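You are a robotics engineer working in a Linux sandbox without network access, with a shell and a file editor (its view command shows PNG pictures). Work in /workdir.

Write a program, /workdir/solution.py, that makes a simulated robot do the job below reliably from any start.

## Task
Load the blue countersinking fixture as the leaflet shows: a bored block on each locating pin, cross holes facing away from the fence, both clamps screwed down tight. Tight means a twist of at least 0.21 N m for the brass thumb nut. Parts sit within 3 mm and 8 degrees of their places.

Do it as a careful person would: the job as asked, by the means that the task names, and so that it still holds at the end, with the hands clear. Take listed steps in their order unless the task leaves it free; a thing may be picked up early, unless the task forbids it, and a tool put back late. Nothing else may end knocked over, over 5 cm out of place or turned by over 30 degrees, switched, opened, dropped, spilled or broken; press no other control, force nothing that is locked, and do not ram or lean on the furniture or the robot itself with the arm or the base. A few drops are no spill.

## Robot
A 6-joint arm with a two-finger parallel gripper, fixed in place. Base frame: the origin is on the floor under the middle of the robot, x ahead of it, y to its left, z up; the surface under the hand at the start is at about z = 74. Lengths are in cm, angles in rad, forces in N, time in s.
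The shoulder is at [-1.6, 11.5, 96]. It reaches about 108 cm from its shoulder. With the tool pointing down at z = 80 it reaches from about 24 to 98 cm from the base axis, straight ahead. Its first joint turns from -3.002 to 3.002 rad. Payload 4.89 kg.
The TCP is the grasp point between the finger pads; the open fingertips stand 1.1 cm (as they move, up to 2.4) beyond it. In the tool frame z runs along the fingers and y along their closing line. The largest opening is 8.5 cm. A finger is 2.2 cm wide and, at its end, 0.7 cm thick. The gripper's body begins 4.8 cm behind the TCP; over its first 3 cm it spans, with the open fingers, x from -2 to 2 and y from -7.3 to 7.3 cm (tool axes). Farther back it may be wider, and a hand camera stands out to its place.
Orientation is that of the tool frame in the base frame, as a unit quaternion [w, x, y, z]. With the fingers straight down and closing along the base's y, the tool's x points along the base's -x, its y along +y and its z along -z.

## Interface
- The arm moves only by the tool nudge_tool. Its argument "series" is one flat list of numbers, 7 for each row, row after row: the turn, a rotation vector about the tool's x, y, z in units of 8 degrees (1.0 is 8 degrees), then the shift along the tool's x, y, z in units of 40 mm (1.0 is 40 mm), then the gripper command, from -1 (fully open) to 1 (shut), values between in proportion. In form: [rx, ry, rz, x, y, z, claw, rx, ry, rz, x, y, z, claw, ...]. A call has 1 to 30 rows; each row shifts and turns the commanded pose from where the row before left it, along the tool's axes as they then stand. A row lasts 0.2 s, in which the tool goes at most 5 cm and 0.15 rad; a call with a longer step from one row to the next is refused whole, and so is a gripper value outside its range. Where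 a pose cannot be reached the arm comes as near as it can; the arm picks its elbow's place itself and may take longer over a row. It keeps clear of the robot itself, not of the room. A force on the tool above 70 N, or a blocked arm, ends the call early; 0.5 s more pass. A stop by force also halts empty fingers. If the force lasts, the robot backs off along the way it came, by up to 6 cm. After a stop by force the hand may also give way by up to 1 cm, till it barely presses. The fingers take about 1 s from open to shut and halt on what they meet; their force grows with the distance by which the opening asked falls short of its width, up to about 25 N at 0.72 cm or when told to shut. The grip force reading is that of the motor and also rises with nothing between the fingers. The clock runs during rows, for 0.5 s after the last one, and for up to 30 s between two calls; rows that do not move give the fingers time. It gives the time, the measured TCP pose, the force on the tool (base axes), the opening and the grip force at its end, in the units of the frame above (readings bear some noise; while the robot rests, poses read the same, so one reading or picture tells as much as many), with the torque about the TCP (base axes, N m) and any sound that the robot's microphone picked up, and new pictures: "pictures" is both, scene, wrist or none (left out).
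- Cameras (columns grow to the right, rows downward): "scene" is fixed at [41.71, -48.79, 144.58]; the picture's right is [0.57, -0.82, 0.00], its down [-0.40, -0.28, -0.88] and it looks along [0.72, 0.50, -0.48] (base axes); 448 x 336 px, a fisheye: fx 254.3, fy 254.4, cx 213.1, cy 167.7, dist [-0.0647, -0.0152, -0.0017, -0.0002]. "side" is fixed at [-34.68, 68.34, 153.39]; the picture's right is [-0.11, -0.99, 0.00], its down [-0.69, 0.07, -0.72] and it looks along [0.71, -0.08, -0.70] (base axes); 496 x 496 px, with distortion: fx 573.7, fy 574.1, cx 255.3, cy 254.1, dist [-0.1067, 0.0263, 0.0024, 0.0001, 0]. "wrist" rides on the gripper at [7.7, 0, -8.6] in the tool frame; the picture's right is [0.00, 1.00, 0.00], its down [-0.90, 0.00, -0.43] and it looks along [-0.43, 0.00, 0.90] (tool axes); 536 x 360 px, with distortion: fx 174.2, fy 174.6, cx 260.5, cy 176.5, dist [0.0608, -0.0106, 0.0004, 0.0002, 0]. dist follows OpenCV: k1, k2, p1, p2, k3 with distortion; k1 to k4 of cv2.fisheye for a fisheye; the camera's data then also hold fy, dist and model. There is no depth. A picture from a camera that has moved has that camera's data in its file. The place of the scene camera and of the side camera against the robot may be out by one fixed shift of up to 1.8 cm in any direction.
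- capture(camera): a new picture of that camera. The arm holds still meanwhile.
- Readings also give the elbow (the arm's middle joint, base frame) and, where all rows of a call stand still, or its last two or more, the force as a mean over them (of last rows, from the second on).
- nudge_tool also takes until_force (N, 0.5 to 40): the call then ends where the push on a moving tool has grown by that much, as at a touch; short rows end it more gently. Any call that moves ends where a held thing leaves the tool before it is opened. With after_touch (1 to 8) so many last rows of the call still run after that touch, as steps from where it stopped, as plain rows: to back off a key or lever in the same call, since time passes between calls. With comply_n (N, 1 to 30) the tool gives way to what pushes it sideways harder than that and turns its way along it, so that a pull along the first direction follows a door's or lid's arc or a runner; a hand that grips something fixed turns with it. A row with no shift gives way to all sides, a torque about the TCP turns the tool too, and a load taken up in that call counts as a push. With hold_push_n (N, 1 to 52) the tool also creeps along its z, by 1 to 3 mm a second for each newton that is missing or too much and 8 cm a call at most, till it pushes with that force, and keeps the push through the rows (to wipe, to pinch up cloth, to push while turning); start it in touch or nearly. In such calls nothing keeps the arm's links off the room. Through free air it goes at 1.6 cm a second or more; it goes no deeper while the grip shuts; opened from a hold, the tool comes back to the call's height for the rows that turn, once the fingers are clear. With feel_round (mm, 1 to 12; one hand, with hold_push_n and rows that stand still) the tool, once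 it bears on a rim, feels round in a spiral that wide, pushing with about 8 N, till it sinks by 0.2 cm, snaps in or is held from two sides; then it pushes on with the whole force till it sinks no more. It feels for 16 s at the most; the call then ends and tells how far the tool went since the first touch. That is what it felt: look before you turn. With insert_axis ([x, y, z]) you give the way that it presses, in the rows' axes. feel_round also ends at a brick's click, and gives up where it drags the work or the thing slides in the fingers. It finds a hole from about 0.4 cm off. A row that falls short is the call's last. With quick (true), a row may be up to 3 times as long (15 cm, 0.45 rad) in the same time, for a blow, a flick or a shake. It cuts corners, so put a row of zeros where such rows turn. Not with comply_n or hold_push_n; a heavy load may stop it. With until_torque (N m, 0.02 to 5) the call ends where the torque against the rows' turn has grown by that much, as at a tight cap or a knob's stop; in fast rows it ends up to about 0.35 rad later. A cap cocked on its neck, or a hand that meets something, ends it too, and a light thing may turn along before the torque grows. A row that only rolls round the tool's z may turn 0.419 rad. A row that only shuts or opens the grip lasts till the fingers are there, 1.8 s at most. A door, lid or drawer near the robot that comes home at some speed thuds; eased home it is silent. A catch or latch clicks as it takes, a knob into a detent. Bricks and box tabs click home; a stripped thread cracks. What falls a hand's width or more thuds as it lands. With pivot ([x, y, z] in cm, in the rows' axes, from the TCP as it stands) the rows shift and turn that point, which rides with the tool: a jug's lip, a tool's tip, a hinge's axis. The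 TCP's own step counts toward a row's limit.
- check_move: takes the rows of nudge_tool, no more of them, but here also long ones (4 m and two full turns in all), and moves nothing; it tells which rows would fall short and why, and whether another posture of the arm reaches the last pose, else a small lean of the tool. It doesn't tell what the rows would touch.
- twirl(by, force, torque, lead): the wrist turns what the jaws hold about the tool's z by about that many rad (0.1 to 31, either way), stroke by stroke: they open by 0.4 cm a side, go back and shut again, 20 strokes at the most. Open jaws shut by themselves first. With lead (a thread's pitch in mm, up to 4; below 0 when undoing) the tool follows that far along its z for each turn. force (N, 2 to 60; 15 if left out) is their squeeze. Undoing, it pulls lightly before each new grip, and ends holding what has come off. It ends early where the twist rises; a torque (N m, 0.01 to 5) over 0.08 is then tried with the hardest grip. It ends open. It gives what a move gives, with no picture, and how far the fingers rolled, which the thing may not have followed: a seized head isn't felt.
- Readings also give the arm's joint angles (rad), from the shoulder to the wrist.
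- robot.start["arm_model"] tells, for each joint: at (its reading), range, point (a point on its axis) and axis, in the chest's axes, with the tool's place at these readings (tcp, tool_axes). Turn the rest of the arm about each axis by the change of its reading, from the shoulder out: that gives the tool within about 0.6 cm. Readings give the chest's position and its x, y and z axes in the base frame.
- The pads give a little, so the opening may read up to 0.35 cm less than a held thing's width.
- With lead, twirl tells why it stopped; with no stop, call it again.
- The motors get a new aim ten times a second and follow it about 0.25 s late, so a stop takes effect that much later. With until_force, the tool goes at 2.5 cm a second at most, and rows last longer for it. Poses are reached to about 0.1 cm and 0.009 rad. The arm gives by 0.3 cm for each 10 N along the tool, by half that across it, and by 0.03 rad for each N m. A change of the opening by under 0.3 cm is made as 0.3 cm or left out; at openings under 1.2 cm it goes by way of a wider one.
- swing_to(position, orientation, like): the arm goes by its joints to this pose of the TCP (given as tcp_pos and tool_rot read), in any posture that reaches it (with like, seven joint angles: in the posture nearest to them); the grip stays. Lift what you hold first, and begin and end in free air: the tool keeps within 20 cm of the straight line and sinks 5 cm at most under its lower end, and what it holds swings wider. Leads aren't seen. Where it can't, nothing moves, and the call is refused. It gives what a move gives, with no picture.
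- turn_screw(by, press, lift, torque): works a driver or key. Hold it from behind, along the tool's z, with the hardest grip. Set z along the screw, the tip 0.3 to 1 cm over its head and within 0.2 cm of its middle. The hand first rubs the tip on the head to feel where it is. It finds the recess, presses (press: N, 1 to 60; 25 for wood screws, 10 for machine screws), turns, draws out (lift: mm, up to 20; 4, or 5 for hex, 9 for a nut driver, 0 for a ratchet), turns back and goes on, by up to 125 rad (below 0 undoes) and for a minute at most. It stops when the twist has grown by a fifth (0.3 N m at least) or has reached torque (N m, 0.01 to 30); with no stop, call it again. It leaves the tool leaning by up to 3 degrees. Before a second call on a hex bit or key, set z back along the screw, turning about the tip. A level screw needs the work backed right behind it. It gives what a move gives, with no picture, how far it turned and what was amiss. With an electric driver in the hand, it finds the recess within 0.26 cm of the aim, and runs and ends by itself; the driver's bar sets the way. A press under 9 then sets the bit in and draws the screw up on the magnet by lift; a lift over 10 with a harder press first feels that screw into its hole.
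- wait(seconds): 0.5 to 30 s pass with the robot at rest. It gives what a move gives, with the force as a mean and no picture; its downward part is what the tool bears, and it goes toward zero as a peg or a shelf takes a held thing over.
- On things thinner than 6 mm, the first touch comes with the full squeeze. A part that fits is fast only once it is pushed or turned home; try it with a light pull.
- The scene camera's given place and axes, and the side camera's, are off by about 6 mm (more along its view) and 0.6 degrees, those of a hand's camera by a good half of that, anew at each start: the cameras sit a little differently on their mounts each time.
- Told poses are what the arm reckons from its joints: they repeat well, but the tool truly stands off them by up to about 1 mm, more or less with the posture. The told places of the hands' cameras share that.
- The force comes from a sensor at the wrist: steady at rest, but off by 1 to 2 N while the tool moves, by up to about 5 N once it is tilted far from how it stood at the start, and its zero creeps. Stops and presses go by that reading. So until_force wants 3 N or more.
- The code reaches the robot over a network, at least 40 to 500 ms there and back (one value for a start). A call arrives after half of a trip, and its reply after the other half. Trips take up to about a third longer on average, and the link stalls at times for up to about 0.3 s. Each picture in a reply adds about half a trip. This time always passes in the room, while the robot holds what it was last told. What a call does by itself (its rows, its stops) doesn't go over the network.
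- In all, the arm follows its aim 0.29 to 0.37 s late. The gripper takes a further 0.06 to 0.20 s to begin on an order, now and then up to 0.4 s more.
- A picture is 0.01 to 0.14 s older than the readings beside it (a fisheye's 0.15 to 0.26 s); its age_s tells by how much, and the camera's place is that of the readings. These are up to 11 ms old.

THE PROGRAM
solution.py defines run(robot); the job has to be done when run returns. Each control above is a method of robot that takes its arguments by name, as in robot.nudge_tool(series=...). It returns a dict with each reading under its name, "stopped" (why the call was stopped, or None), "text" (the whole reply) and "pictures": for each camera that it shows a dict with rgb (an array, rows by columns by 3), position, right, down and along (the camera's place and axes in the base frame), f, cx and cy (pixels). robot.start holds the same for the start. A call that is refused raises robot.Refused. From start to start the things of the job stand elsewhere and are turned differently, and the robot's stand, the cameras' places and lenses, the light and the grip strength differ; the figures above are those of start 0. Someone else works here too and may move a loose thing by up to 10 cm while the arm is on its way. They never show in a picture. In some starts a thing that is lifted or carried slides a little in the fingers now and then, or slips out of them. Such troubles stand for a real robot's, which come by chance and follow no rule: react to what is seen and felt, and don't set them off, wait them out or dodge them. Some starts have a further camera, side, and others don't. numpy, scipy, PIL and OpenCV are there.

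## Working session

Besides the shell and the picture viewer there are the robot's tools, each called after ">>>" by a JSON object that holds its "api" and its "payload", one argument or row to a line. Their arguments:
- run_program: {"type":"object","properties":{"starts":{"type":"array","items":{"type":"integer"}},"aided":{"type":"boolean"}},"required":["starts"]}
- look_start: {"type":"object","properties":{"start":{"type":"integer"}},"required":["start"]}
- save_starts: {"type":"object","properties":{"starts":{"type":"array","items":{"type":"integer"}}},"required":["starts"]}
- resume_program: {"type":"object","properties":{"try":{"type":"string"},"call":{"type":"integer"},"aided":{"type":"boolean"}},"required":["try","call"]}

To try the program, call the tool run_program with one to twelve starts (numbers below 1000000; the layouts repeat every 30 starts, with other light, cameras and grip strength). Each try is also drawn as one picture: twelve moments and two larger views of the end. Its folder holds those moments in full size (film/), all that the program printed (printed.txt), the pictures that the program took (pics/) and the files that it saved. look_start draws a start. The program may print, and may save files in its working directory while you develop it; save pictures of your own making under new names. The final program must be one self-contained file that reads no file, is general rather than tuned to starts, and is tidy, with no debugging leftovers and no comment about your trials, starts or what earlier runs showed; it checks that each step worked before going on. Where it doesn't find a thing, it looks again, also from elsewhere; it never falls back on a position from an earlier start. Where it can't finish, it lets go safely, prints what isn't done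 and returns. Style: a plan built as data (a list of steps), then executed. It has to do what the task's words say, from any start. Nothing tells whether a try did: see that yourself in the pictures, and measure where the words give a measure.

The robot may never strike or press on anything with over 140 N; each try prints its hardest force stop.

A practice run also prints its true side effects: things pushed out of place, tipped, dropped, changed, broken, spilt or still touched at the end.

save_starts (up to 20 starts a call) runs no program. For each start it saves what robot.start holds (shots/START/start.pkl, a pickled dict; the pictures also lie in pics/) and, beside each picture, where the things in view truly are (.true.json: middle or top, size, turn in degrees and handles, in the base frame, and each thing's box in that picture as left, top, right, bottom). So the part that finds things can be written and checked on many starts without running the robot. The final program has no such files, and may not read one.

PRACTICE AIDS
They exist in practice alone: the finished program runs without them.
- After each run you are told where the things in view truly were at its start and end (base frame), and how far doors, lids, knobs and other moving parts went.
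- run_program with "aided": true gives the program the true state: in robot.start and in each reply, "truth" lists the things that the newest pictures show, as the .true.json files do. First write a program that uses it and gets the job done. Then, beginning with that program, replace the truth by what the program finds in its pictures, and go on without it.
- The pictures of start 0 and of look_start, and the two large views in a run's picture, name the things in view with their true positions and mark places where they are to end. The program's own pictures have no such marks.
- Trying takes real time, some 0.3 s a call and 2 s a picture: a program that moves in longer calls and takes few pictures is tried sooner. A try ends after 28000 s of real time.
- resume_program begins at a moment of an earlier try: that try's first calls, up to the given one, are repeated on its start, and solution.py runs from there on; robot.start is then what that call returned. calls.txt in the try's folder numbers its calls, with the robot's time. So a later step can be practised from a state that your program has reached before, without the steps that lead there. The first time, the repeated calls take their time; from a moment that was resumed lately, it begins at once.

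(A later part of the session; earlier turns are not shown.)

```bash
cd /workdir && cat src/30_camera.py
```

```text
# --------------------------------------------------------------------------- wrist camera

CAMERA_AXES = Rotation.from_matrix([[0, -0.9, -0.43], [1, 0, 0], [0, -0.43, 0.9]]).as_matrix()
CAMERA_PLACE = np.array([7.7, 0.0, -8.7])


# Colours as log(red / green), log(blue / green) and log(green), each less that of the bench's wood.
WOOD_FROM_GREY = np.array([0.145, -0.22, 1.2])
STAINS = {
    "wood": ((-0.06, -0.08, -1.2), (0.05, 0.10, 0.5)),
    "green": ((-0.90, -0.10, -2.0), (-0.28, 0.32, 0.5)),
    "blue": ((-1.20, 0.42, -2.0), (-0.26, 1.40, 1.0)),
    "beech": ((0.05, -0.30, -0.9), (0.17, -0.06, 0.5)),
    "copper": ((0.17, -1.60, -2.0), (0.90, -0.08, 1.0)),
    "brass": ((-0.15, -1.60, -1.2), (0.16, -0.28, 1.0)),
    "steel": ((-0.27, 0.15, -0.15), (-0.08, 0.44, 1.5)),
    "black": ((-0.30, 0.15, -2.0), (-0.08, 0.55, -0.1)),
}


class View:
    """One wrist picture.  `mount` holds the camera's shift and turn off its drawn place."""

    def __init__(self, reading, mount):
        picture = reading["pictures"]["wrist"]
        self.rgb = np.asarray(picture["rgb"], np.float32)
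        self.focal = np.array([picture["f"], picture.get("fy", picture["f"])])
        self.middle = np.array([picture["cx"], picture["cy"]])
        self.dist = np.r_[picture.get("dist", []), np.zeros(5)][:5]
        told = Rotation.from_matrix(np.c_[picture["right"], picture["down"], picture["along"]])
        self.tool = Frame(np.array(reading["tcp_pos"], float), told.as_matrix() @ CAMERA_AXES.T)
        self.opening = reading["width"]
        self.set_mount(mount)
        self.mask_hand()
        self.stains = self.sort_colours()

    def set_mount(self, mount):
        self.camera = self.tool.times(Frame(CAMERA_PLACE + mount[:3], CAMERA_AXES @ turn(mount[3:])))

    def mask_hand(self):
        hand = [self.tool.world(solid) for solid in finger_solids(self.opening) + [PALM]]
        self.hand = cv2.dilate(self.outline(hand), disc(2))

    def sort_colours(self):
        """A mask for each stain.  The grey hand, then the wood itself, set the white balance."""
        red, green, blue = cv2.split(np.log(cv2.GaussianBlur(self.rgb, (0, 0), 0.7) + 3))
        tint = cv2.merge([red - green, blue - green, green])
        wood = np.median(tint[cv2.erode(self.hand, disc(12)) > 0], axis=0) + WOOD_FROM_GREY
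        for spread in (0.1, 0.06):
            near = (np.abs(tint - wood)[..., :2].max(2) < spread) & (self.hand == 0)
            if near.sum() > 4000:
                wood = np.median(tint[near], axis=0)
        tint -= wood
        return {name: cv2.inRange(tint, *bounds) for name, bounds in STAINS.items()}

    def project(self, points):
        """Pixels of points; what is behind the lens or far off its axis lands outside the picture."""
        local = self.camera.local(points)
        depth = np.maximum(local[..., 2], 1e-3)
        x, y = local[..., 0] / depth, local[..., 1] / depth
        r2 = np.minimum(x * x + y * y, 3.6)
        k1, k2, p1, p2, k3 = self.dist
        scale = 1 + r2 * (k1 + r2 * (k2 + r2 * k3))
        xy = np.where(r2 < 3.6, x * y, 0)
        bent = np.stack([x * scale + 2 * p1 * xy + p2 * (r2 + 2 * np.minimum(x * x, r2)),
                         y * scale + 2 * p2 * xy + p1 * (r2 + 2 * np.minimum(y * y, r2))], -1)
        return np.clip(bent * self.focal + self.middle, -3000, 3000)

    def onto_level(self, points, z):
        """Where the lines of sight through some points meet a level plane."""
        sight = points - self.camera.pos
        return self.camera.pos + sight * ((z - self.camera.pos[2]) / sight[:, 2:])

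    def outline(self, solids):
        """Mask of the pixels that convex solids cover."""
        mask = np.zeros(self.rgb.shape[:2], np.uint8)
        for solid in solids:
            ahead = solid[self.camera.local(solid)[:, 2] > 0.3]
            if len(ahead) >= 3:
                paint(mask, self.project(ahead))
        return mask

    def sample(self, points, image, hidden=0):
        """An image of this view at a 2-D array of points, and which of them are in sight."""
        pixels = self.project(points).astype(np.float32)
        values = cv2.remap(image, pixels, None, cv2.INTER_LINEAR, borderMode=cv2.BORDER_REPLICATE)
        seen = cv2.remap(self.hand | hidden, pixels, None, cv2.INTER_NEAREST, borderValue=1) == 0
        return values, seen

    def share(self, stain, points, hidden=0):
        """How much of a stain there is at the points, from 0 to 1, and which are in sight."""
        values, seen = self.sample(points, self.stains[stain], hidden)
        return values * seen / np.float32(255), seen

    def pixel_size(self, point):
        return np.linalg.norm(point - self.camera.pos) / self.focal[0]


def find_hole(view, guess, radius, search):
    """The middle of a dark round hole in a level face near `guess`, or None."""
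    step = radius / 10
    points = level_grid(guess, search + 1.6 * radius, step)
    grey = view.rgb.mean(2)
    patch, seen = view.sample(points, grey)
    hole, half = np.pad(disc(9.7), 7), 16
    match = cv2.matchTemplate(patch, 1 - hole.astype(np.float32), cv2.TM_CCOEFF_NORMED)
    match *= cv2.erode(seen.astype(np.uint8), np.ones_like(hole))[half:-half, half:-half]
    _, score, _, (column, row) = cv2.minMaxLoc(match)
    if score < 0.72:
        return None
    centre = points[row + half, column + half].copy()
    spokes, radii = ring(1.0, 0.0, 32), np.linspace(0.45, 1.55, 45) * radius
    terms = np.c_[spokes[:, :2], np.ones(len(spokes))]
    for _ in range(3):
        pixels = view.project(centre + spokes[:, None] * radii[None, :, None])
        profile = cv2.remap(grey, pixels.astype(np.float32), None, cv2.INTER_CUBIC)
        rise = np.maximum(profile[:, 4:] - profile[:, :-4], 1e-3) ** 3
        edge = rise @ radii[2:-2] / rise.sum(1)
        fit = np.linalg.lstsq(terms, edge, rcond=None)[0]
        centre[:2] += fit[:2]
    round_enough = np.std(edge - terms @ fit) < max(0.03, 0.25 * view.pixel_size(centre))
    return centre if round_enough and abs(fit[2] - radius) < 0.2 * radius else None


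# --------------------------------------------------------------------------- the fixture

def blue_bars(view, bench):
    """Blue patches that could be all or part of the fixture, best first, as (frame, length)."""
    step = 0.25
    points = level_grid(np.r_[view.tool.pos[:2], bench + PLATE_TOP], 60, step)
    blue = (view.share("blue", points)[0] > 0.5).astype(np.uint8)
    blue = cv2.morphologyEx(blue, cv2.MORPH_CLOSE, np.ones((7, 7), np.uint8))
    blue = cv2.morphologyEx(blue, cv2.MORPH_OPEN, np.ones((11, 11), np.uint8))
    bars = []
    for contour in cv2.findContours(blue, cv2.RETR_EXTERNAL, cv2.CHAIN_APPROX_NONE)[0]:
        corners = cv2.boxPoints(cv2.minAreaRect(contour)) * step + points[0, 0, :2]
        short, long = sorted((corners[1] - corners[0], corners[2] - corners[1]), key=np.linalg.norm)
        length, width = np.linalg.norm(long), np.linalg.norm(short)
        if 11 < length < 35 and 4 < width < 11.5:
            bars.append((Frame.level([*corners.mean(0), bench], math.atan2(long[1], long[0])), length))
    return sorted(bars, key=lambda bar: abs(bar[1] - 28))


def fixture_in(view, bar):
    """The fixture's frame if a blue bar has its row of four holes, else None."""
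    found = [(x, find_hole(view, bar.at(x, 0, PLATE_TOP), HOLE_RADIUS, 2.0)) for x in HOLES_X]
    found = [(x, hole) for x, hole in found if hole is not None]
    if len(found) < 3:
        return None
    terms = np.array([[1.0, x] for x, _ in found])
    holes = np.array([hole[:2] for _, hole in found])
    middle, along = np.linalg.lstsq(terms, holes, rcond=None)[0]
    if abs(np.linalg.norm(along) - 1) > 0.08 or np.abs(terms @ [middle, along] - holes).max() > 0.3:
        return None
    frames = [Frame.level([*middle, bar.pos[2]], math.atan2(along[1], along[0]) + flip)
              for flip in (0, math.pi)]

    def blue_on_fence(frame):
        strip = grid(frame.at(0, 2.9, PLATE_TOP + 1.6), frame.rot[:, 0], frame.rot[:, 1], 12, 0.3, 0.15)
        return view.share("blue", strip)[0].mean()

    return min(frames, key=blue_on_fence)


def calibrate(views, fixture, mount, bench=None):
    """Fit the camera's mount and the fixture's frame to the holes in all views.

    `bench` is the bench's height, if it has been felt.
    """
    values = np.r_[mount, fixture.pos[:2], bench or fixture.pos[2], fixture.yaw]
    for search in (1.2, 0.3):
        sightings = []
        for view, x in itertools.product(views, HOLES_X):
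            guess = fixture.at(x, 0, PLATE_TOP)
            sight = guess - view.camera.pos
            if -sight[2] > 0.55 * np.linalg.norm(sight):
                hole = find_hole(view, guess, HOLE_RADIUS, search)
                if hole is not None:
                    sightings.append((view, x, view.project(hole)))
        if len(sightings) < 10:
            raise Trouble("the fixture's holes are not seen well enough")

        def misses(trial):
            frame = Frame.level(trial[6:9], trial[9])
            for view in views:
                view.set_mount(trial[:6])
            return np.concatenate([view.project(frame.at(x, 0, PLATE_TOP)) - pixel
                                   for view, x, pixel in sightings]
                                  + [trial[:3] * 0.2, trial[3:6] * 15, [20 * (trial[8] - (bench or trial[8]))]])

        values = least_squares(misses, values, loss="cauchy", f_scale=0.4).x
        fixture = Frame.level(values[6:9], values[9])
    return values[:6], fixture
```

```bash
cd /workdir && cat src/40_parts.py
```

```text
# --------------------------------------------------------------------------- parts

def tilted(degrees):
    """The direction in a part that points up when its axis is tilted that far toward its x."""
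    return np.array([-math.sin(math.radians(degrees)), 0.0, math.cos(math.radians(degrees))])


@dataclass(frozen=True, eq=False)
class Kind:
    """A sort of part.  Its frame lies in the middle of its widest piece, with z along its axis."""
    name: str
    count: int
    stain: str
    solids: tuple          # convex pieces, from the bottom up
    rests: tuple           # ways to lie, each as the direction that points up; the first is upright
    symmetry: float = 0.0  # the least turn about z that leaves its shape as it was; 0 if round
    bore: float = 0.0
    mirror: bool = False   # its sides mirror the bench, so only the top shows its stain
    tips: float = 0.0      # how low on the upright part the fingertips go
    max_lean: float = 0.0  # of the hand that grips the upright part

    @cached_property
    def points(self):
        return np.concatenate(self.solids)

    @cached_property
    def radius(self):
        return np.hypot(*self.points[:, :2].T).max()

    def height_at(self, rest):
        return -(self.points @ rest).min()

    def lying(self, rest, spot, yaw):
        """The frame of a part that rests on a spot."""
        axis = np.cross(rest, UP) if abs(rest[2]) < 0.99 else heading(math.pi / 2)
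        rot = turn(UP * yaw) @ turn(axis / np.linalg.norm(axis) * math.acos(rest[2]))
        return Frame(spot + UP * self.height_at(rest), rot)


PIN = Kind("locating pin", 4, "copper",
           (lathe((0.36, -1.9), (0.475, -1.6), (0.475, -0.4)), lathe((1.2, -0.4), (1.2, 0.4)),
            lathe((0.625, 0.4), (0.625, 1.5), (0.3, 2.1))),
           (UP, tilted(63), tilted(90), tilted(114)), tips=0.7, max_lean=0.55)
BLOCK = Kind("bored block", 4, "steel", (box(-2.1, 2.1, -2.1, 2.1, -1.8, 1.8),),
             (UP, tilted(90)), symmetry=math.pi / 2, bore=0.63, mirror=True, tips=0.0, max_lean=0.66)
CLAMP = Kind("clamp", 2, "black",
             (np.r_[box(-1.0, 1.0, -1.5, 1.5, -1.4, -1.4), box(-1.25, 1.25, -1.5, 1.5, -0.6, -0.6)],
              box(-2.2, 2.2, -1.5, 1.5, -0.6, 0.6)),
             (UP, heading(math.pi / 2), tilted(90), -UP), symmetry=math.pi, bore=0.45,
             tips=-0.42, max_lean=0.55)
WASHER = Kind("washer", 2, "steel", (lathe((1.25, -0.25), (1.25, 0.25)),), (UP,),
              bore=0.47, mirror=True, tips=-0.13, max_lean=0.33)
NUT = Kind("thumb nut", 2, "brass", (lathe((1.0, -1.1), (1.0, -0.6)), lathe((1.5, -0.6), (1.5, 0.6))),
           (UP, tilted(90), -UP), bore=0.43, tips=-0.55, max_lean=0.44)
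STAND = Kind("pin stand", 1, "beech", (box(-8.4, 8.4, -2.4, 2.4, -1.0, 1.0),), (UP,), symmetry=math.pi)
FIXTURE = Kind("fixture", 1, "blue",
               (box(-14, 14, -4, 4, 0, PLATE_TOP), box(-15.8, 15.8, -1.3, 1.3, 0, 1.2),
                box(-14, 14, 2.25, 3.45, PLATE_TOP, 3.95),
                *(lathe((0.4, PLATE_TOP), (0.4, STUD_TOP)) + [x, 0, 0] for x in STUDS_X)), (UP,))


@dataclass(eq=False)
class Part:
    kind: Kind
    frame: Frame
    match: float = 1.0   # how well it fits the pictures
    faced: bool = False  # a block's cross hole is known to be on its -y side

    @property
    def pos(self):
        return self.frame.pos

    @property
    def solids(self):
        return [self.frame.world(solid) for solid in self.kind.solids]

    def top_face(self, solid):
        """The corners of a piece's level top, if it has one."""
        heights = solid @ self.frame.rot[2]
        top = solid[heights > heights.max() - 0.45]
        flat = np.abs(self.frame.rot[2]).max() > 0.99 and (self.kind.symmetry or self.stands)
        return top if flat else None

    @property
    def stands(self):
        return abs(self.frame.rot[2, 2]) > 0.9

    @property
    def bore_rim(self):
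        """The upper rim of the hole through the part, if that looks up."""
        if self.kind.bore and self.stands:
            ends = self.kind.points[:, 2]
            return ring(self.kind.bore, ends.max() if self.frame.rot[2, 2] > 0 else ends.min())
        return None


def screened(view, things, point):
    """Mask of what stands between the camera and a point."""
    screens = []
    for thing in things:
        target, eye = thing.frame.local(np.array([point, view.camera.pos]))
        for solid in thing.kind.solids:
            nearest = np.clip(target, solid.min(0), solid.max(0))
            if (eye - nearest) @ (target - nearest) <= 0:
                screens.append(thing.frame.world(solid))
    return view.outline(screens)


def candidates(kind, views, centre, half):
    """Spots on the level of `centre` where the views agree on a patch of the kind's stain."""
    step = 0.25
    top = max(kind.solids, key=lambda solid: np.ptp(solid[:, 0]))[:, 2].max()
    points = level_grid(centre + UP * (kind.height_at(UP) + top - 0.2), half, step)
    total, weights = 0, 1e-9
    for view in views:
        share, seen = view.share(kind.stain, points)
        weight = seen / np.linalg.norm(points - view.camera.pos, axis=2) ** 4
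        total, weights = total + share * weight * 1e6, weights + weight * 1e6
    stain = (total / weights).astype(np.float32)
    inner, outer = disc(0.9 * kind.radius / step), disc((kind.radius + 1.2) / step)
    response = (1.6 * cv2.filter2D(stain, -1, inner / inner.sum())
                - 1.6 * cv2.filter2D(stain, -1, outer / outer.sum()))
    peaks = (response > 0.16) & (response >= cv2.dilate(response, inner))
    return [np.r_[spot[:2], centre[2]] for spot in points[peaks][np.argsort(-response[peaks])]]


def match_shape(kind, frames, views, others, search=1.2):
    """Of some frames, each free to shift on its level, the one that best explains the stain.

    The part's `match` tells how well it does; None if the part would be mostly out of sight.
    """
    step = 0.1 if kind.radius < 4 else 0.3
    slack, half = round(search / step), np.linalg.norm(kind.points, axis=1).max() + 1.6
    level = frames[0].pos
    points = level_grid(level, half + slack * step, step)
    patches = [(view, *view.share(kind.stain, points, screened(view, others, level))) for view in views]

    def drawn(part, view, whole=False):
        def pixels(solid):
            return (view.onto_level(part.frame.world(solid), level[2]) - points[0, 0])[:, :2] / step - slack

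        mask = np.zeros((len(points) - 2 * slack,) * 2, np.float32)
        for solid in kind.solids:
            top = part.top_face(solid) if kind.mirror and not whole else None
            paint(mask, pixels(solid if top is None else top))
        if kind.mirror and not whole and part.stands:
            paint(mask, pixels(part.bore_rim), 0)
        return mask

    trials = []
    for frame in frames:
        part = Part(kind, frame)
        gain = sum(cv2.matchTemplate(2 * share - seen, drawn(part, view), cv2.TM_CCORR)
                   for view, share, seen in patches)
        trials.append((*cv2.minMaxLoc(gain)[1::2], part))
    _, (column, row), part = max(trials, key=lambda trial: trial[0])
    found = expected = stray = in_sight = 0
    for view, share, seen in patches:
        mask, whole = drawn(part, view), drawn(part, view, whole=True)
        window = np.s_[row:row + len(mask), column:column + len(mask)]
        fringe = cv2.dilate(whole, disc(0.7 / step)) - cv2.dilate(whole, disc(0.15 / step))
        found += (share[window] * mask).sum()
        expected += (seen[window] * mask).sum()
        stray += (share[window] * fringe).sum()
        in_sight = max(in_sight, (seen[window] * mask).sum() / mask.sum())
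    if in_sight < 0.45:
        return None
    shift = np.array([column - slack, row - slack, 0, 0, 0, 0]) * step
    return Part(kind, part.frame.moved(shift), found / (expected + stray))


def visible_edges(part, view, hidden):
    """Points along the edges that a view shows, in the part's frame, and their normals in the picture."""
    eye = part.frame.local(view.camera.pos)
    shapes = [(solid, solid) for solid in part.kind.solids]
    shapes += [(part.top_face(solid), solid) for solid in part.kind.solids]
    shapes.append((part.bore_rim, None))
    edges, normals = [], []
    for shape, owner in shapes:
        if shape is None:
            continue
        cover = [] if owner is None else [
            part.frame.world(solid) for solid in part.kind.solids if solid is not owner
            and (solid[:, 2].mean() - owner[:, 2].mean()) * (eye[2] - owner[:, 2].mean()) > 0]
        covered = view.hand | hidden | view.outline(cover)
        pixels = view.project(part.frame.world(shape)).astype(np.float32)
        hull = cv2.convexHull(pixels, returnPoints=False)[:, 0]
        for a, b in zip(hull, np.roll(hull, 1)):
            along = pixels[b] - pixels[a]
            count = math.ceil(np.linalg.norm(along) / 2)
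            for share in (np.arange(count) + 0.5) / max(count, 1):
                point = shape[a] + share * (shape[b] - shape[a])
                column, row = np.round(pixels[a] + share * along).astype(int)
                if 3 < row < covered.shape[0] - 4 and 3 < column < covered.shape[1] - 4 \
                        and not covered[row, column]:
                    edges.append(point)
                    normals.append(np.array([along[1], -along[0]]) / np.linalg.norm(along))
    return np.reshape(edges, (-1, 3)), np.reshape(normals, (-1, 2))


def fit_edges(part, views, others, freedoms, reaches=(2.5, 1.5, 1.2)):
    """Move a part until its edges lie on those of the pictures.

    Each row of `freedoms` is a likely step of the part (shift and turn).  Returns the part
    with the share of its edges that were found.
    """
    start, amounts = part.frame, np.zeros(len(freedoms))
    hidden = [screened(view, others, part.pos) for view in views]
    found = 0.0
    for reach in reaches:
        part = replace(part, frame=start.moved(amounts @ freedoms))
        offsets = np.arange(-reach - 0.5, reach + 0.51, 0.125)
        rows, misses, weights = [], [], []
        for view, mask in zip(views, hidden):
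            edges, normals = visible_edges(part, view, mask)
            if len(edges) == 0:
                continue
            pixels = view.project(part.frame.world(edges))
            line = (pixels[:, None] + normals[:, None] * offsets[:, None]).astype(np.float32)
            profile = cv2.remap(np.sqrt(view.rgb), line, None, cv2.INTER_CUBIC)
            rise = np.linalg.norm(profile[:, 8:] - profile[:, :-8], axis=2)
            peak = rise.argmax(1)
            misses.append(offsets[4:-4][peak])
            weights.append(np.clip(rise.max(1) - 0.4, 0, 1) * (peak > 0) * (peak < rise.shape[1] - 1))
            rows.append(np.array([((view.project(part.frame.moved(0.05 * step).world(edges)) - pixels)
                                   * normals).sum(1) / 0.05 for step in freedoms]).T)
        if not rows:
            break
        rows, misses, weights = map(np.concatenate, (rows, misses, weights))
        change = np.zeros(len(freedoms))
        for _ in range(6):
            trust = weights / (1 + ((misses - rows @ change) / 0.5) ** 2)
            change = np.linalg.solve(rows.T * trust @ rows + np.eye(len(freedoms)),
                                     rows.T * trust @ misses - amounts)
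        amounts += change
        found = np.mean((weights > 0.1) & (np.abs(misses - rows @ change) < 0.7))
    return replace(part, frame=start.moved(amounts @ freedoms)), found


ON_A_LEVEL = np.diag([0.5, 0.5, 0, 0, 0, 0.2])[[0, 1, 5]]


def best_views(views, point, count=3):
    """The nearest views that have a point well in sight."""
    patch = level_grid(point, 1.5, 1.5)
    clear = [view for view in views if view.share("wood", patch)[1].mean() > 0.6]
    return sorted(clear, key=lambda view: view.pixel_size(point))[:count]


def locate(kind, spot, views, others):
    """The part of this kind that rests near a spot, or None."""
    views = best_views(views, spot + UP * kind.height_at(UP))
    fits = []
    for rest in kind.rests if views else ():
        span = kind.symmetry if abs(rest[2]) > 0.99 else 2 * math.pi
        frames = [kind.lying(rest, spot, yaw) for yaw in np.arange(0, span or 0.1, math.pi / 18)]
        part = match_shape(kind, frames, views, others)
        if part and part.match > 0.5:
            part, edges = fit_edges(part, views, others, ON_A_LEVEL)
            fits.append(replace(part, match=part.match * edges))
    part = max(fits, key=lambda fit: fit.match + 0.08 * (fit.frame.tilt < 0.1), default=None)
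    return part if part and part.match > 0.25 else None


def cross_hole_evidence(block, view, others):
    """For each side of a block, how dark a spot its middle has; NaN where it is not seen well."""
    evidence = np.full(4, np.nan)
    hidden = screened(view, others, block.pos)
    spot = np.pad(disc(3.2), 6).astype(np.float32)
    around = (disc(9) - np.pad(disc(6), 3)).astype(np.float32)
    for side in range(4):
        normal = block.frame.rot @ heading(side * math.pi / 2)
        middle = block.pos + 2.1 * normal
        sight = view.camera.pos - middle
        if sight @ normal > np.linalg.norm(sight) * max(0.43, 2.8 * view.pixel_size(middle)):
            face = grid(middle, np.cross(UP, normal), UP, 0.96, 0.96, 0.08)
            grey, seen = view.sample(face, view.rgb.mean(2), hidden)
            if seen.all():
                means = [cv2.matchTemplate(grey, part / part.sum(), cv2.TM_CCORR) for part in (spot, around)]
                evidence[side] = (1 - means[0] / means[1]).max()
    return evidence
```

```bash
cd /workdir && cat src/50_plan.py
```

```text
# --------------------------------------------------------------------------- room to move

CELL = 0.25
MAP_HALF = np.array([54.0, 36.0])
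MARGINS = (0.25, 0.5, 0.75, 1.25, 2.0)
MARGIN_COST = {0.25: 3.0, 0.5: 1.2, 0.75: 0.5, 1.25: 0.15, 2.0: 0.0, 0: math.inf}


def chart(fixture, views, known):
    """Maps in the fixture's frame: heights of whatever is not a known thing, and bare bench."""
    points = grid(fixture.pos, fixture.rot[:, 0], fixture.rot[:, 1], *MAP_HALF, 2 * CELL)
    solids = [solid for thing in known for solid in thing.solids]
    benches = [cv2.morphologyEx(view.stains["wood"] | view.stains["green"], cv2.MORPH_OPEN, disc(2))
               for view in views]
    bare = taken = np.zeros(points.shape[:2], bool)
    for view, bench in zip(views, benches):
        share, seen = view.sample(points, bench, cv2.dilate(view.outline(solids), disc(4)))
        bare, taken = bare | (seen & (share > 127)), taken | seen
    taken = taken & ~bare & (np.cumsum(bare, axis=0) > 0)
    taken = cv2.morphologyEx(taken.astype(np.uint8), cv2.MORPH_OPEN, np.ones((2, 2), np.uint8)) > 0
    heights, solid = np.zeros(taken.shape, np.float32), taken
    for z in (1.5, 3, 5, 8, 11, 14, 18, 22, 28):
        heights[solid] = z
        for view, bench in zip(views, benches):
            share, seen = view.sample(points + UP * z, bench)
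            solid = solid & ~(seen & (share > 127))
    # What begins a little behind the fixture and runs on is a leaflet, and those lean back.
    across = np.linspace(-MAP_HALF[1], MAP_HALF[1], len(heights))[:, None]
    foot = np.maximum.accumulate(np.where(taken, -MAP_HALF[1], across), axis=0)
    heights = np.where((9 < foot) & (foot < 20), np.minimum(heights, 1 + 2.1 * (across - foot)), heights)
    size = tuple(np.round(2 * MAP_HALF / CELL).astype(int) + 1)
    return [cv2.resize(image.astype(np.float32), size, interpolation=cv2.INTER_NEAREST)
            for image in (heights, bare)]


class Room:
    """A height map of the bench, to keep the hand clear of what stands on it."""

    def __init__(self, fixture, heights, things):
        self.fixture, self.heights = fixture, heights.copy()
        solids = [fixture.local(solid) for thing in things for solid in thing.solids]
        for solid in solids:
            footprint = np.zeros_like(heights)
            paint(footprint, (solid[:, :2] + MAP_HALF) / CELL, solid[:, 2].max())
            np.maximum(self.heights, footprint, out=self.heights)
        self.grown = [cv2.dilate(self.heights, disc(margin / CELL)) for margin in MARGINS]

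    def cells(self, points):
        """Map indices of some points, and their heights over the bench."""
        local = self.fixture.local(points)
        columns, rows = np.round(np.clip(local[:, :2] + MAP_HALF, 0, 2 * MAP_HALF) / CELL).astype(int).T
        return (rows, columns), local[:, 2]

    def margin(self, points):
        """The widest of the margins by which the points stay clear sideways, or 0."""
        cells, z = self.cells(points)
        return max((margin for margin, grown in zip(MARGINS, self.grown) if (z > grown[cells]).all()),
                   default=0)

    def headroom(self, points):
        cells, z = self.cells(points)
        return (z - self.grown[-2][cells]).min()

    def sees(self, eye, target):
        cells, z = self.cells(np.linspace(eye, target, 80))
        return (z > self.heights[cells]).all()


# --------------------------------------------------------------------------- ways to grip and put

LEAN_RANGE = (-0.96, 0.7)
HOVER = 5.0


@dataclass(frozen=True)
class Grip:
    """A way to hold a part: the tool's frame in that of the part."""
    tool: Frame
    width: float
    upright: bool  # it holds the part as it must be held to be fitted
    opening: float = 0.0

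    def pose(self, part):
        return Pose.of(part.frame.times(self.tool))

    @property
    def release(self):
        return self.width + 0.7


def grips(part):
    """All ways to take a part between the fingers, with a level closing line."""
    kind = part.kind
    yaws = np.arange(0, 2 * math.pi - 0.01, math.pi / (2 if kind.symmetry or not part.stands else 12))
    for yaw, lean in itertools.product(yaws, np.arange(-28, 29) * 0.11):
        rot = Pose(np.zeros(3), yaw, lean).frame.rot
        world = Frame(part.pos, part.frame.rot @ rot)
        if abs(world.rot[2, 1]) > 0.05 or not LEAN_RANGE[0] < Pose.of(world).lean < LEAN_RANGE[1]:
            continue
        upright = abs(lean) < kind.max_lean + 0.01
        if upright:
            held = [solid for solid in kind.solids if solid[:, 2].max() > kind.tips + 0.2]
            tip = UP * (kind.tips + 1.1 * abs(math.sin(lean))) + heading(yaw) * np.clip(2 * lean, -0.6, 0.6)
        elif part.frame.tilt > 0.1:
            held, tip = kind.solids, 0.35 * rot[:, 2]
            lowest = kind.height_at(part.frame.rot[2]) + 0.35 * world.rot[2, 2] - 1.1 * abs(world.rot[2, 0])
            tip = tip + part.frame.rot[2] * max(0.0, 0.15 - lowest)
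        else:
            continue
        width = round(np.ptp(np.concatenate(held) @ rot[:, 1]), 1)
        yield Grip(Frame(tip - rot[:, 2] * fingertip(width), rot), width, upright)


def holding(grip, up, yaw, place):
    """The pose with this yaw that has the held part at `place`, with its direction `up` upward."""
    inward = grip.tool.inverse()
    up = inward.rot @ up
    pose = Pose(np.zeros(3), yaw, math.atan2(-up[0], -up[2]))
    return pose.shifted(place - pose.frame.rot @ inward.pos)


def in_hand(part, grip, tool):
    return replace(part, frame=tool.times(grip.tool.inverse()))


class Planner:
    """Weighs poses by reach, by room around the hand and by how far they lean."""

    def __init__(self, arm, room):
        self.arm, self.room = arm, room

    def cost(self, pose, *openings):
        if not (LEAN_RANGE[0] < pose.lean < LEAN_RANGE[1]
                and self.arm.can_reach(pose) and self.arm.can_reach(pose.raised(HOVER))):
            return math.inf
        margin = self.room.margin(pose.frame.world(hand_points(*openings)))
        return MARGIN_COST[margin] + 2 * abs(pose.lean) + 0.1 * abs(self.arm.roll(pose))

    def picks(self, part):
        """The grips that can be had, as (cost, grip), cheapest first."""
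        options = []
        for grip in grips(part):
            pose = grip.pose(part)
            cost, opening = min((self.cost(pose, grip.width, grip.width + gap) + extra, grip.width + gap)
                                for gap, extra in ((1.6, 0.0), (0.8, 0.6)))
            if cost < math.inf:
                cost += 2 * (not self.room.sees(pose.raised(HOVER).frame.world(CAMERA_PLACE), part.pos))
                options.append((cost, replace(grip, opening=opening)))
        return sorted(options, key=lambda option: option[0])

    def fitting(self, part, grip, seat):
        """The best pose that has a held part on its seat, as (cost, pose)."""
        kind, offset = part.kind, Pose.of(grip.tool).yaw
        if not grip.upright or kind is BLOCK and not part.faced:
            return math.inf, None
        if kind is NUT:
            poses = [holding(grip, UP, self.arm.bearing(Pose(seat.pos, 0))[0] + STROKE / 2, seat.pos)]
            poses = [pose for pose in poses if abs(pose.lean) < 0.1]
        else:
            spins = {BLOCK: 1, CLAMP: 2}.get(kind, 24)
            poses = [holding(grip, UP, seat.yaw + offset + spin * 2 * math.pi / spins, seat.pos)
                     for spin in range(spins)]
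        return min(((self.cost(pose.raised(0.1), grip.width, grip.release), pose) for pose in poses),
                   key=lambda option: option[0], default=(math.inf, None))

    def setting_down(self, part, grip, spots):
        """The best pose that has a held part on a free spot, as near upright as can be."""
        best = math.inf, None
        for rest in part.kind.rests:
            lean = holding(grip, rest, 0, np.zeros(3)).lean
            if abs(rest @ grip.tool.rot[:, 1]) > 0.1 or not LEAN_RANGE[0] < lean < LEAN_RANGE[1]:
                continue
            for (rank, spot), yaw in itertools.product(enumerate(spots), np.arange(8) * math.pi / 4):
                pose = holding(grip, rest, yaw, spot + UP * part.kind.height_at(rest))
                cost = self.cost(pose.raised(0.5), grip.width, grip.width + 1.6)
                cost += 8 + 6 * math.acos(rest[2]) + 0.3 * rank
                if cost < best[0]:
                    best = cost, pose
        return best
```

```bash
cd /workdir && cat src/60_job.py
```

```text
# --------------------------------------------------------------------------- the job

STROKE = 5.2         # how far the wrist turns a nut in one go
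PITCH = 0.125
TIGHT = 0.21         # N m
TIGHTEN_TO = 0.28    # N m
ATTEMPTS = 8

# Survey stations in the fixture's frame, as (x, y, z, lean); the sets are used in turn.
STATIONS = (
    ((0, -8, 19.5, 0), (24, -8, 19.5, 0), (27, 7, 19.5, 0.25),
     (0, 7, 19.5, 0.25), (-27, 7, 19.5, 0.25), (-24, -8, 19.5, 0)),
    ((11, -13, 18, 0), (34, -10, 18, 0), (36, 7, 20, 0.25), (12, 5, 18, 0.1),
     (-12, 5, 18, 0.1), (-34, 4, 20, 0.25), (-36, -11, 18, 0), (-11, -13, 18, 0)),
)


@dataclass(frozen=True)
class Step:
    """Fit a part of this kind at x along the fixture, with its middle at height z.

    `entry` is how far it goes down from where it first meets its hole, pin or stud.
    """
    kind: Kind
    x: float
    z: float
    entry: float

    def __str__(self):
        return f"{self.kind.name} at {self.x:+.1f} cm"


PLAN = ([Step(PIN, x, 2.6, 1.5) for x in HOLES_X]
        + [Step(BLOCK, x, 4.8, 1.7) for x in HOLES_X]
        + [Step(CLAMP, x, 7.2, 3.4) for x in STUDS_X]
        + [Step(WASHER, x, 8.05, 1.4) for x in STUDS_X]
        + [Step(NUT, x, 9.4, 0.9) for x in STUDS_X])


class Job:
    def __init__(self, robot):
        self.arm = Arm(robot)
        self.mount = np.zeros(6)
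        self.fixture = None
        self.fitted, self.loose, self.views = [], [], []
        self.heights = self.bare = np.zeros(np.round(2 * MAP_HALF[::-1] / CELL).astype(int) + 1, np.float32)
        self.held = None  # (part, grip)

    # ---- moving and looking

    def go(self, *goals, **options):
        stopped = self.arm.move(*goals, **options)
        if stopped:
            raise Trouble(f"the arm was stopped: {stopped}")

    def things(self, but=None):
        return [Part(FIXTURE, self.fixture)] + [p for p in self.fitted + self.loose if p is not but]

    def room(self, but=None):
        return Room(self.fixture, self.heights, self.things(but))

    def route(self, goal, opening=None):
        """Poses that lead up, over whatever is in the way, and down to the goal."""
        arm, room = self.arm, self.room()
        points = hand_points(round(arm.opening, 1), round(opening or arm.opening, 1))
        if self.held:
            points = np.r_[points, self.held[1].tool.local(self.held[0].kind.points)]
        for z in np.arange(max(arm.pose.pos[2], goal.pos[2]), self.fixture.pos[2] + 36, 1.5):
            vias = [arm.within_reach(pose.at_height(z)) for pose in (arm.pose, goal)]
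            swept = (pose.frame.world(points) for pose in vias[:1] + arm.path(*vias, 2.0))
            if all(room.headroom(hand) > 1.2 and hand[:, 2].min() > self.fixture.pos[2] + 4.7
                   for hand in swept):
                return *vias, goal
        raise Trouble("there is no clear way for the hand")

    def look(self, *goals, opening=None):
        self.go(*goals, opening=opening, rest=2, picture=True)
        return View(self.arm.reading, self.mount)

    def look_from(self, goal, opening=None):
        return self.look(*self.route(goal, opening), opening=opening)

    def station(self, x, y, z, lean=0.0, yaw=0.0):
        """A pose given in the fixture's frame; with yaw 0 the camera faces the fence."""
        return self.arm.within_reach(Pose(self.fixture.at(x, y, z), self.fixture.yaw + math.pi / 2 + yaw, lean))

    # ---- finding things

    def find_fixture(self):
        """Sweep the wrist camera over the benches until it shows a blue bar with four holes."""
        arm, height = self.arm, BENCH_GUESS + 32

        def bearing_of(point):
            return math.atan2(*(point - arm.base)[1::-1])

        def outlook(bearing, radius):
            return Pose(np.r_[(arm.base + radius * heading(bearing))[:2], height], bearing)

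        first = bearing_of(arm.pose.pos)
        bearings = sorted(np.arange(-3, 4) * 0.55, key=lambda bearing: abs(bearing - first))
        for radius, bearing in itertools.product((55, 72), bearings):
            now = bearing_of(arm.pose.pos)
            arc = np.linspace(now, bearing, math.ceil(abs(bearing - now) / 0.6) + 1)[1:]
            view = self.look(arm.pose.at_height(height), *(outlook(b, radius) for b in arc))
            for bar, _ in blue_bars(view, BENCH_GUESS)[:2]:
                for z in (height, height - 10):
                    outward = bearing_of(bar.pos)
                    yaw = outward + wrap(bar.yaw + math.pi / 2 - outward, math.pi)
                    view = self.look(arm.within_reach(Pose(np.r_[bar.pos[:2], z], yaw)))
                    bar = next((other for other, length in blue_bars(view, BENCH_GUESS)
                                if length > 24 and apart(other.pos, bar.pos) < 16), None)
                    if bar is None:
                        break
                self.fixture = bar and fixture_in(view, bar)
                if self.fixture:
                    return
                self.go(arm.pose.at_height(height))
        raise Trouble("the fixture was not found")

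    def calibrate(self):
        """Fix the camera's mount and the fixture's place, by its holes and a touch on its plate."""
        stations = ((0, -1, 20), (0, 0, 15), (0, -4, 15, 0.45), (0, -1, 15, -0.35),
                    (-3, -3, 16, 0, math.pi / 2), (3, -3, 16, 0, -math.pi / 2))
        views = [self.look(self.station(*station)) for station in stations]
        self.mount, self.fixture = calibrate(views, self.fixture, self.mount)
        touch = self.station(0, -1.5, PLATE_TOP + fingertip(0))
        self.go(touch.raised(10), opening=0)
        self.go(touch.raised(1.5), until_force=5)
        touched = self.arm.move(touch.raised(-0.8), step=0.12, until_force=4)
        error = self.arm.tool.pos[2] - touch.pos[2]
        if touched and abs(error) < 0.5:
            self.mount, self.fixture = calibrate(views, self.fixture, self.mount, self.fixture.pos[2] + error)
        self.go(touch.raised(10))

    def survey(self, wanted=None):
        """Find all loose things anew; look from more places while none of the wanted kind shows."""
        self.views = []
        for stations in STATIONS:
            self.views += [self.look_from(self.station(*station), FULL_OPENING) for station in stations]
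            self.loose = []
            for kind in (STAND, BLOCK, CLAMP, NUT, PIN, WASHER):
                self.loose += self.find_all(kind)
            self.heights, self.bare = chart(self.fixture, self.views, self.things())
            if wanted is None or any(part.kind is wanted for part in self.loose):
                return
        raise Trouble(f"no loose {wanted.name} is in sight")

    def find_all(self, kind):
        others, found = self.things(), []
        missing = kind.count - sum(part.kind is kind for part in self.fitted)
        for spot in candidates(kind, self.views, self.fixture.pos, 52) if missing else ():
            x, y, _ = self.fixture.local(spot)
            if abs(x) < 46 and abs(y) < 30 and not (abs(x) < 14 and abs(y) < 4):
                part = locate(kind, spot, self.views, others)
                if part and all(apart(part.pos, other.pos) > 2 for other in found + self.loose):
                    found.append(part)
        return sorted(found, key=lambda part: -part.match)[:missing]

    def find_cross_hole(self, block):
        """Look at a block's sides until it is clear which has the hole, and turn its frame to match."""
        others, room = self.things(but=block), self.room(but=block)
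        planner, evidence = Planner(self.arm, self.room()), np.full(4, np.nan)
        normals = [block.frame.rot @ heading(side * math.pi / 2) for side in range(4)]

        def shows(pose, side):
            eye, middle = pose.frame.world(CAMERA_PLACE), block.pos + 2.2 * normals[side]
            return ((eye - middle) @ normals[side] > 0.47 * np.linalg.norm(eye - middle)
                    and room.sees(eye, middle - UP))

        outlooks = []
        for around, back, aside, lean, z in itertools.product(
                np.arange(8) * math.pi / 4, (16, 13), (0, 1.1, -1.1), (0.4,), (13, 17)):
            yaw = block.frame.yaw + around + aside
            pose = Pose(np.zeros(3), yaw, lean * (aside == 0))
            eye = block.pos - heading(yaw - aside) * back * z / 13 + UP * z
            pose = pose.shifted(eye - pose.frame.world(CAMERA_PLACE))
            cost = planner.cost(pose.raised(-1.5), 5.8)
            if cost < 2:
                outlooks.append((cost + 0.02 * apart(pose.pos, self.arm.pose.pos), pose))
        views = self.views
        for _ in range(5):
            for view in views:
                evidence = np.fmax(evidence, cross_hole_evidence(block, view, others))
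            blank = evidence < 0.1
            if (evidence > 0.22).sum() == 1 or blank.sum() == 3:
                side = np.argmax(evidence > 0.22) if (evidence > 0.22).any() else np.argmin(blank)
                block.frame = block.frame.moved(np.r_[0, 0, 0, UP * (side + 1) * math.pi / 2])
                block.faced = True
                return
            gains = [sum(shows(pose, side) for side in np.nonzero(~blank)[0]) - 0.3 * cost
                     for cost, pose in outlooks]
            if max(gains, default=0) <= 0:
                return
            views = [self.look_from(outlooks.pop(np.argmax(gains))[1], 5.8)]
            self.confirm(block, views[0])

    def confirm(self, part, view):
        """Check in a new picture that a loose part is still there, and refine its place."""
        others = self.things(but=part)
        seen = match_shape(part.kind, [part.frame], [view], others, search=0.8)
        if seen is None:
            return
        if seen.match < 0.55 or apart(seen.pos, part.pos) > 0.5:
            raise Trouble(f"the {part.kind.name} is no longer where it was")
        views = [view] + (best_views(self.views, part.pos, 2) if not part.stands else [])
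        seen, edges = fit_edges(seen, views, others, ON_A_LEVEL)
        if edges < 0.3 or abs(wrap(seen.frame.yaw - part.frame.yaw)) > 0.2 and part.kind.symmetry:
            raise Trouble(f"the {part.kind.name} no longer lies as it did")
        part.frame = seen.frame

    # ---- choosing

    def free_spots(self, but=None):
        """Roomy spots of bare bench in front of the fixture, best first."""
        room = self.room(but)
        bench = cv2.morphologyEx(self.bare, cv2.MORPH_CLOSE, disc(4 / CELL))
        space = cv2.distanceTransform(((room.heights == 0) & (bench > 0)).astype(np.uint8), cv2.DIST_L2, 5)
        local = grid(np.zeros(3), heading(0), heading(math.pi / 2), *MAP_HALF, CELL)
        merit = np.minimum(space * CELL, 7) - 0.03 * np.linalg.norm(local - [0, -10, 0], axis=2)
        merit[(local[..., 1] > 2) | (np.abs(local[..., 0]) > 28)] = 0
        spots = []
        for _ in range(4):
            best = np.unravel_index(merit.argmax(), merit.shape)
            if merit[best] > 2.5 or not spots:
                spots.append(self.fixture.world(local[best]))
            merit[np.linalg.norm(local - local[best], axis=2) < 6] = 0
        return spots

    def best_grip(self, part, seat):
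        """The cheapest way to take a part straight to the seat or, failing that, to a free spot."""
        planner = Planner(self.arm, self.room(but=part))
        picks, best = planner.picks(part), (math.inf, None)
        for cost, grip in picks:
            if cost < best[0]:
                best = min(best, (cost + planner.fitting(part, grip, seat)[0], grip), key=lambda b: b[0])
        if best[0] > 8:
            spots = self.free_spots(but=part)
            for cost, grip in picks[:16]:
                best = min(best, (cost + planner.setting_down(part, grip, spots)[0], grip), key=lambda b: b[0])
        return best

    def ease(self, part):
        """How hard a part is to pick up and stand upright; the least goes first."""
        picks = Planner(self.arm, self.room(but=part)).picks(part)
        return picks[0][0] + part.frame.tilt if picks else math.inf

    # ---- handling

    def pick(self, part, grip):
        self.confirm(part, self.look_from(grip.pose(part).raised(HOVER), grip.opening))
        pose = grip.pose(part)
        self.go(pose.raised(HOVER - 1), pose, step=0.5, until_force=5)
        self.arm.move(opening=0)
        if abs(self.arm.opening - grip.width) > 0.35:
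            raise Trouble(f"the {part.kind.name} was not gripped")
        tool = self.arm.tool
        held = Frame(tool.local(part.pos) * [1, 0, 1], grip.tool.rot.T)
        self.held = part, replace(grip, tool=held.inverse())
        self.loose.remove(part)

    def check_hold(self, view):
        """See where the held part sits in the fingers now."""
        part, grip = self.held
        if abs(self.arm.opening - grip.width) > 0.35:
            raise Trouble(f"the {part.kind.name} has slipped")
        tool = self.arm.tool
        x, y, z = tool.rot.T
        none = np.zeros(3)
        slides = np.array([np.r_[0.2 * x, none], np.r_[0.03 * z, none], np.r_[0.03 * y, none]])
        seen, edges = fit_edges(in_hand(part, grip, tool), [view], [], slides)
        self.held = part, replace(grip, tool=seen.frame.inverse().times(tool))

    def let_go(self, opening):
        self.arm.move(opening=opening)
        self.held = None

    def set_down(self):
        part, grip = self.held
        _, pose = Planner(self.arm, self.room()).setting_down(part, grip, self.free_spots())
        if pose is None:
            raise Trouble(f"there is no place to put the {part.kind.name} down")
        self.go(*self.route(pose.raised(HOVER)))
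        self.go(pose.raised(1.2), step=0.5, until_force=5)
        self.arm.move(pose.raised(-0.6), step=0.1, until_force=3)
        self.let_go(grip.width + 1.6)
        self.go(self.arm.pose.raised(HOVER), step=2)

    def feel_for_hole(self):
        down = -self.arm.aim.rot[2]
        self.arm.move(rest=3, hold_push_n=8, feel_round=4, insert_axis=[float(v) for v in down])

    def lower_onto(self, step, seat):
        """Carry the held part over its seat and lower it; returns the pose that has it seated."""
        planner = Planner(self.arm, self.room())
        _, pose = planner.fitting(*self.held, seat)
        self.check_hold(self.look_from(pose.raised(step.entry + 0.8)))
        pose = holding(self.held[1], UP, pose.yaw, seat.pos)
        self.go(pose.raised(step.entry + 0.3), step=0.3, until_force=6)
        self.arm.move(pose.raised(-0.3), step=0.15, until_force=6)
        return pose

    def insert(self, step, seat):
        pose = self.lower_onto(step, seat)
        for _ in range(3):
            if self.arm.tool.pos[2] < pose.pos[2] + 0.25 or self.arm.opening < 0.5:
                break
            self.feel_for_hole()
            self.arm.move(self.arm.pose.at_height(pose.pos[2] - 0.3), step=0.15, until_force=8)
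        if self.arm.tool.pos[2] > pose.pos[2] + 0.6:
            raise Trouble(f"the {step.kind.name} does not go on")
        self.let_go(self.held[1].release)

    def roll(self, centre, angle, row, **options):
        """Turn the hand clockwise about the upright through a point."""
        start, count = self.arm.aim, math.ceil(abs(angle) / row)
        turns = [turn(-UP * angle * k / count) for k in range(1, count + 1)]
        return self.arm.send([Frame(centre + r @ (start.pos - centre), r @ start.rot) for r in turns], **options)

    def screw_on(self, step, seat):
        """Start the nut on its thread, run it down stroke by stroke, and tighten it."""
        arm = self.arm
        pose = self.lower_onto(step, seat)
        for _ in range(3):
            self.roll(seat.pos, STROKE, 0.2, hold_push_n=5, until_torque=0.15)
            touching = arm.pose
            if arm.move(touching.raised(0.5), step=0.1, until_force=4) and arm.opening > 2:
                break
            self.go(replace(touching.raised(0.5), yaw=pose.yaw))
            arm.move(arm.pose.raised(-1.0), step=0.15, until_force=5)
            self.feel_for_hole()
        else:
            raise Trouble("the thumb nut does not take the thread")
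        arm.move(touching, step=0.1)
        self.held = None
        lowest = Pose(seat.pos + UP * (NUT.tips + 0.1 + fingertip(3.0)), pose.yaw)
        left = step.entry - 0.15 - PITCH * STROKE / (2 * math.pi)
        for _ in range(12):
            self.regrip(lowest.raised(max(left, 0)))
            left -= PITCH * STROKE / (2 * math.pi)
            if self.roll(seat.pos, STROKE, 0.35, until_torque=0.12):
                break
        for _ in range(3):
            self.regrip(lowest)
            slack = arm.reading["torque"][2]
            stopped = self.roll(seat.pos, 0.9, 0.03, until_torque=TIGHTEN_TO)
            twist = TIGHTEN_TO if stopped and "torque" in stopped else arm.reading["torque"][2] - slack
            if twist > TIGHT + 0.03:
                break
        self.let_go(4.4)
        if twist < TIGHT:
            raise Trouble("the thumb nut does not get tight")

    def regrip(self, pose):
        arm = self.arm
        arm.move(opening=4.4)
        self.go(replace(pose, yaw=arm.pose.yaw))
        self.roll(pose.pos, arm.roll(arm.pose) - arm.roll(pose), 0.4)
        arm.move(pose, opening=0)

    def sits(self, part, view):
        """Whether a picture shows a part on its seat."""
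        freedoms = np.diag([0.03, 0.03, 0.3, 0, 0, 0.05])[[0, 1, 2, 5]]
        seen, edges = fit_edges(part, [view], self.things(), freedoms)
        return edges > 0.3 and np.linalg.norm(seen.pos - part.pos) < 0.25

    def carry_out(self, step):
        """One attempt at a step; True once the part is seen on its seat."""
        seat = Frame(self.fixture.at(step.x, 0, step.z), self.fixture.rot)
        if not any(part.kind is step.kind for part in self.loose):
            self.survey(step.kind)
        part = min((part for part in self.loose if part.kind is step.kind), key=self.ease)
        if part.kind is BLOCK and part.stands and not part.faced:
            self.find_cross_hole(part)
        cost, grip = self.best_grip(part, seat)
        if grip is None:
            raise Trouble(f"the hand cannot get at the {part.kind.name}")
        self.pick(part, grip)
        if Planner(self.arm, self.room()).fitting(*self.held, seat)[0] == math.inf:
            self.set_down()
            self.survey()
            return False
        (self.screw_on if step.kind is NUT else self.insert)(step, seat)
        view = self.look(self.arm.pose.raised(HOVER + step.entry))
        if not self.sits(Part(step.kind, seat), view):
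            raise Trouble(f"the {step.kind.name} is not seen on its seat")
        self.fitted.append(Part(step.kind, seat))
        return True

    def recover(self):
        """Get clear, put down what is still held, and look round again."""
        if self.arm.opening < 0.5:
            self.held = None
        if not self.held:
            self.arm.move(opening=min(self.arm.opening + 0.8, FULL_OPENING))
        self.arm.move(self.arm.pose.raised(HOVER), step=2)
        if self.held:
            self.set_down()
        self.survey()

    def complete(self, step):
        trouble = None
        for _ in range(ATTEMPTS):
            try:
                if trouble:
                    self.recover()
                trouble = None
                if self.carry_out(step):
                    return
            except Trouble as error:
                trouble = error
                print(f"{step}: {error}")
        raise Trouble(f"gave up on the {step}")


def run(robot):
    job, steps = Job(robot), list(PLAN)
    try:
        job.find_fixture()
        job.calibrate()
        job.survey()
        while steps:
            job.complete(steps[0])
            steps.pop(0)
        job.go(job.arm.pose.raised(8))
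    except Trouble as trouble:
        print(f"Stopped: {trouble}. Not done: {', '.join(map(str, steps))}.")
```

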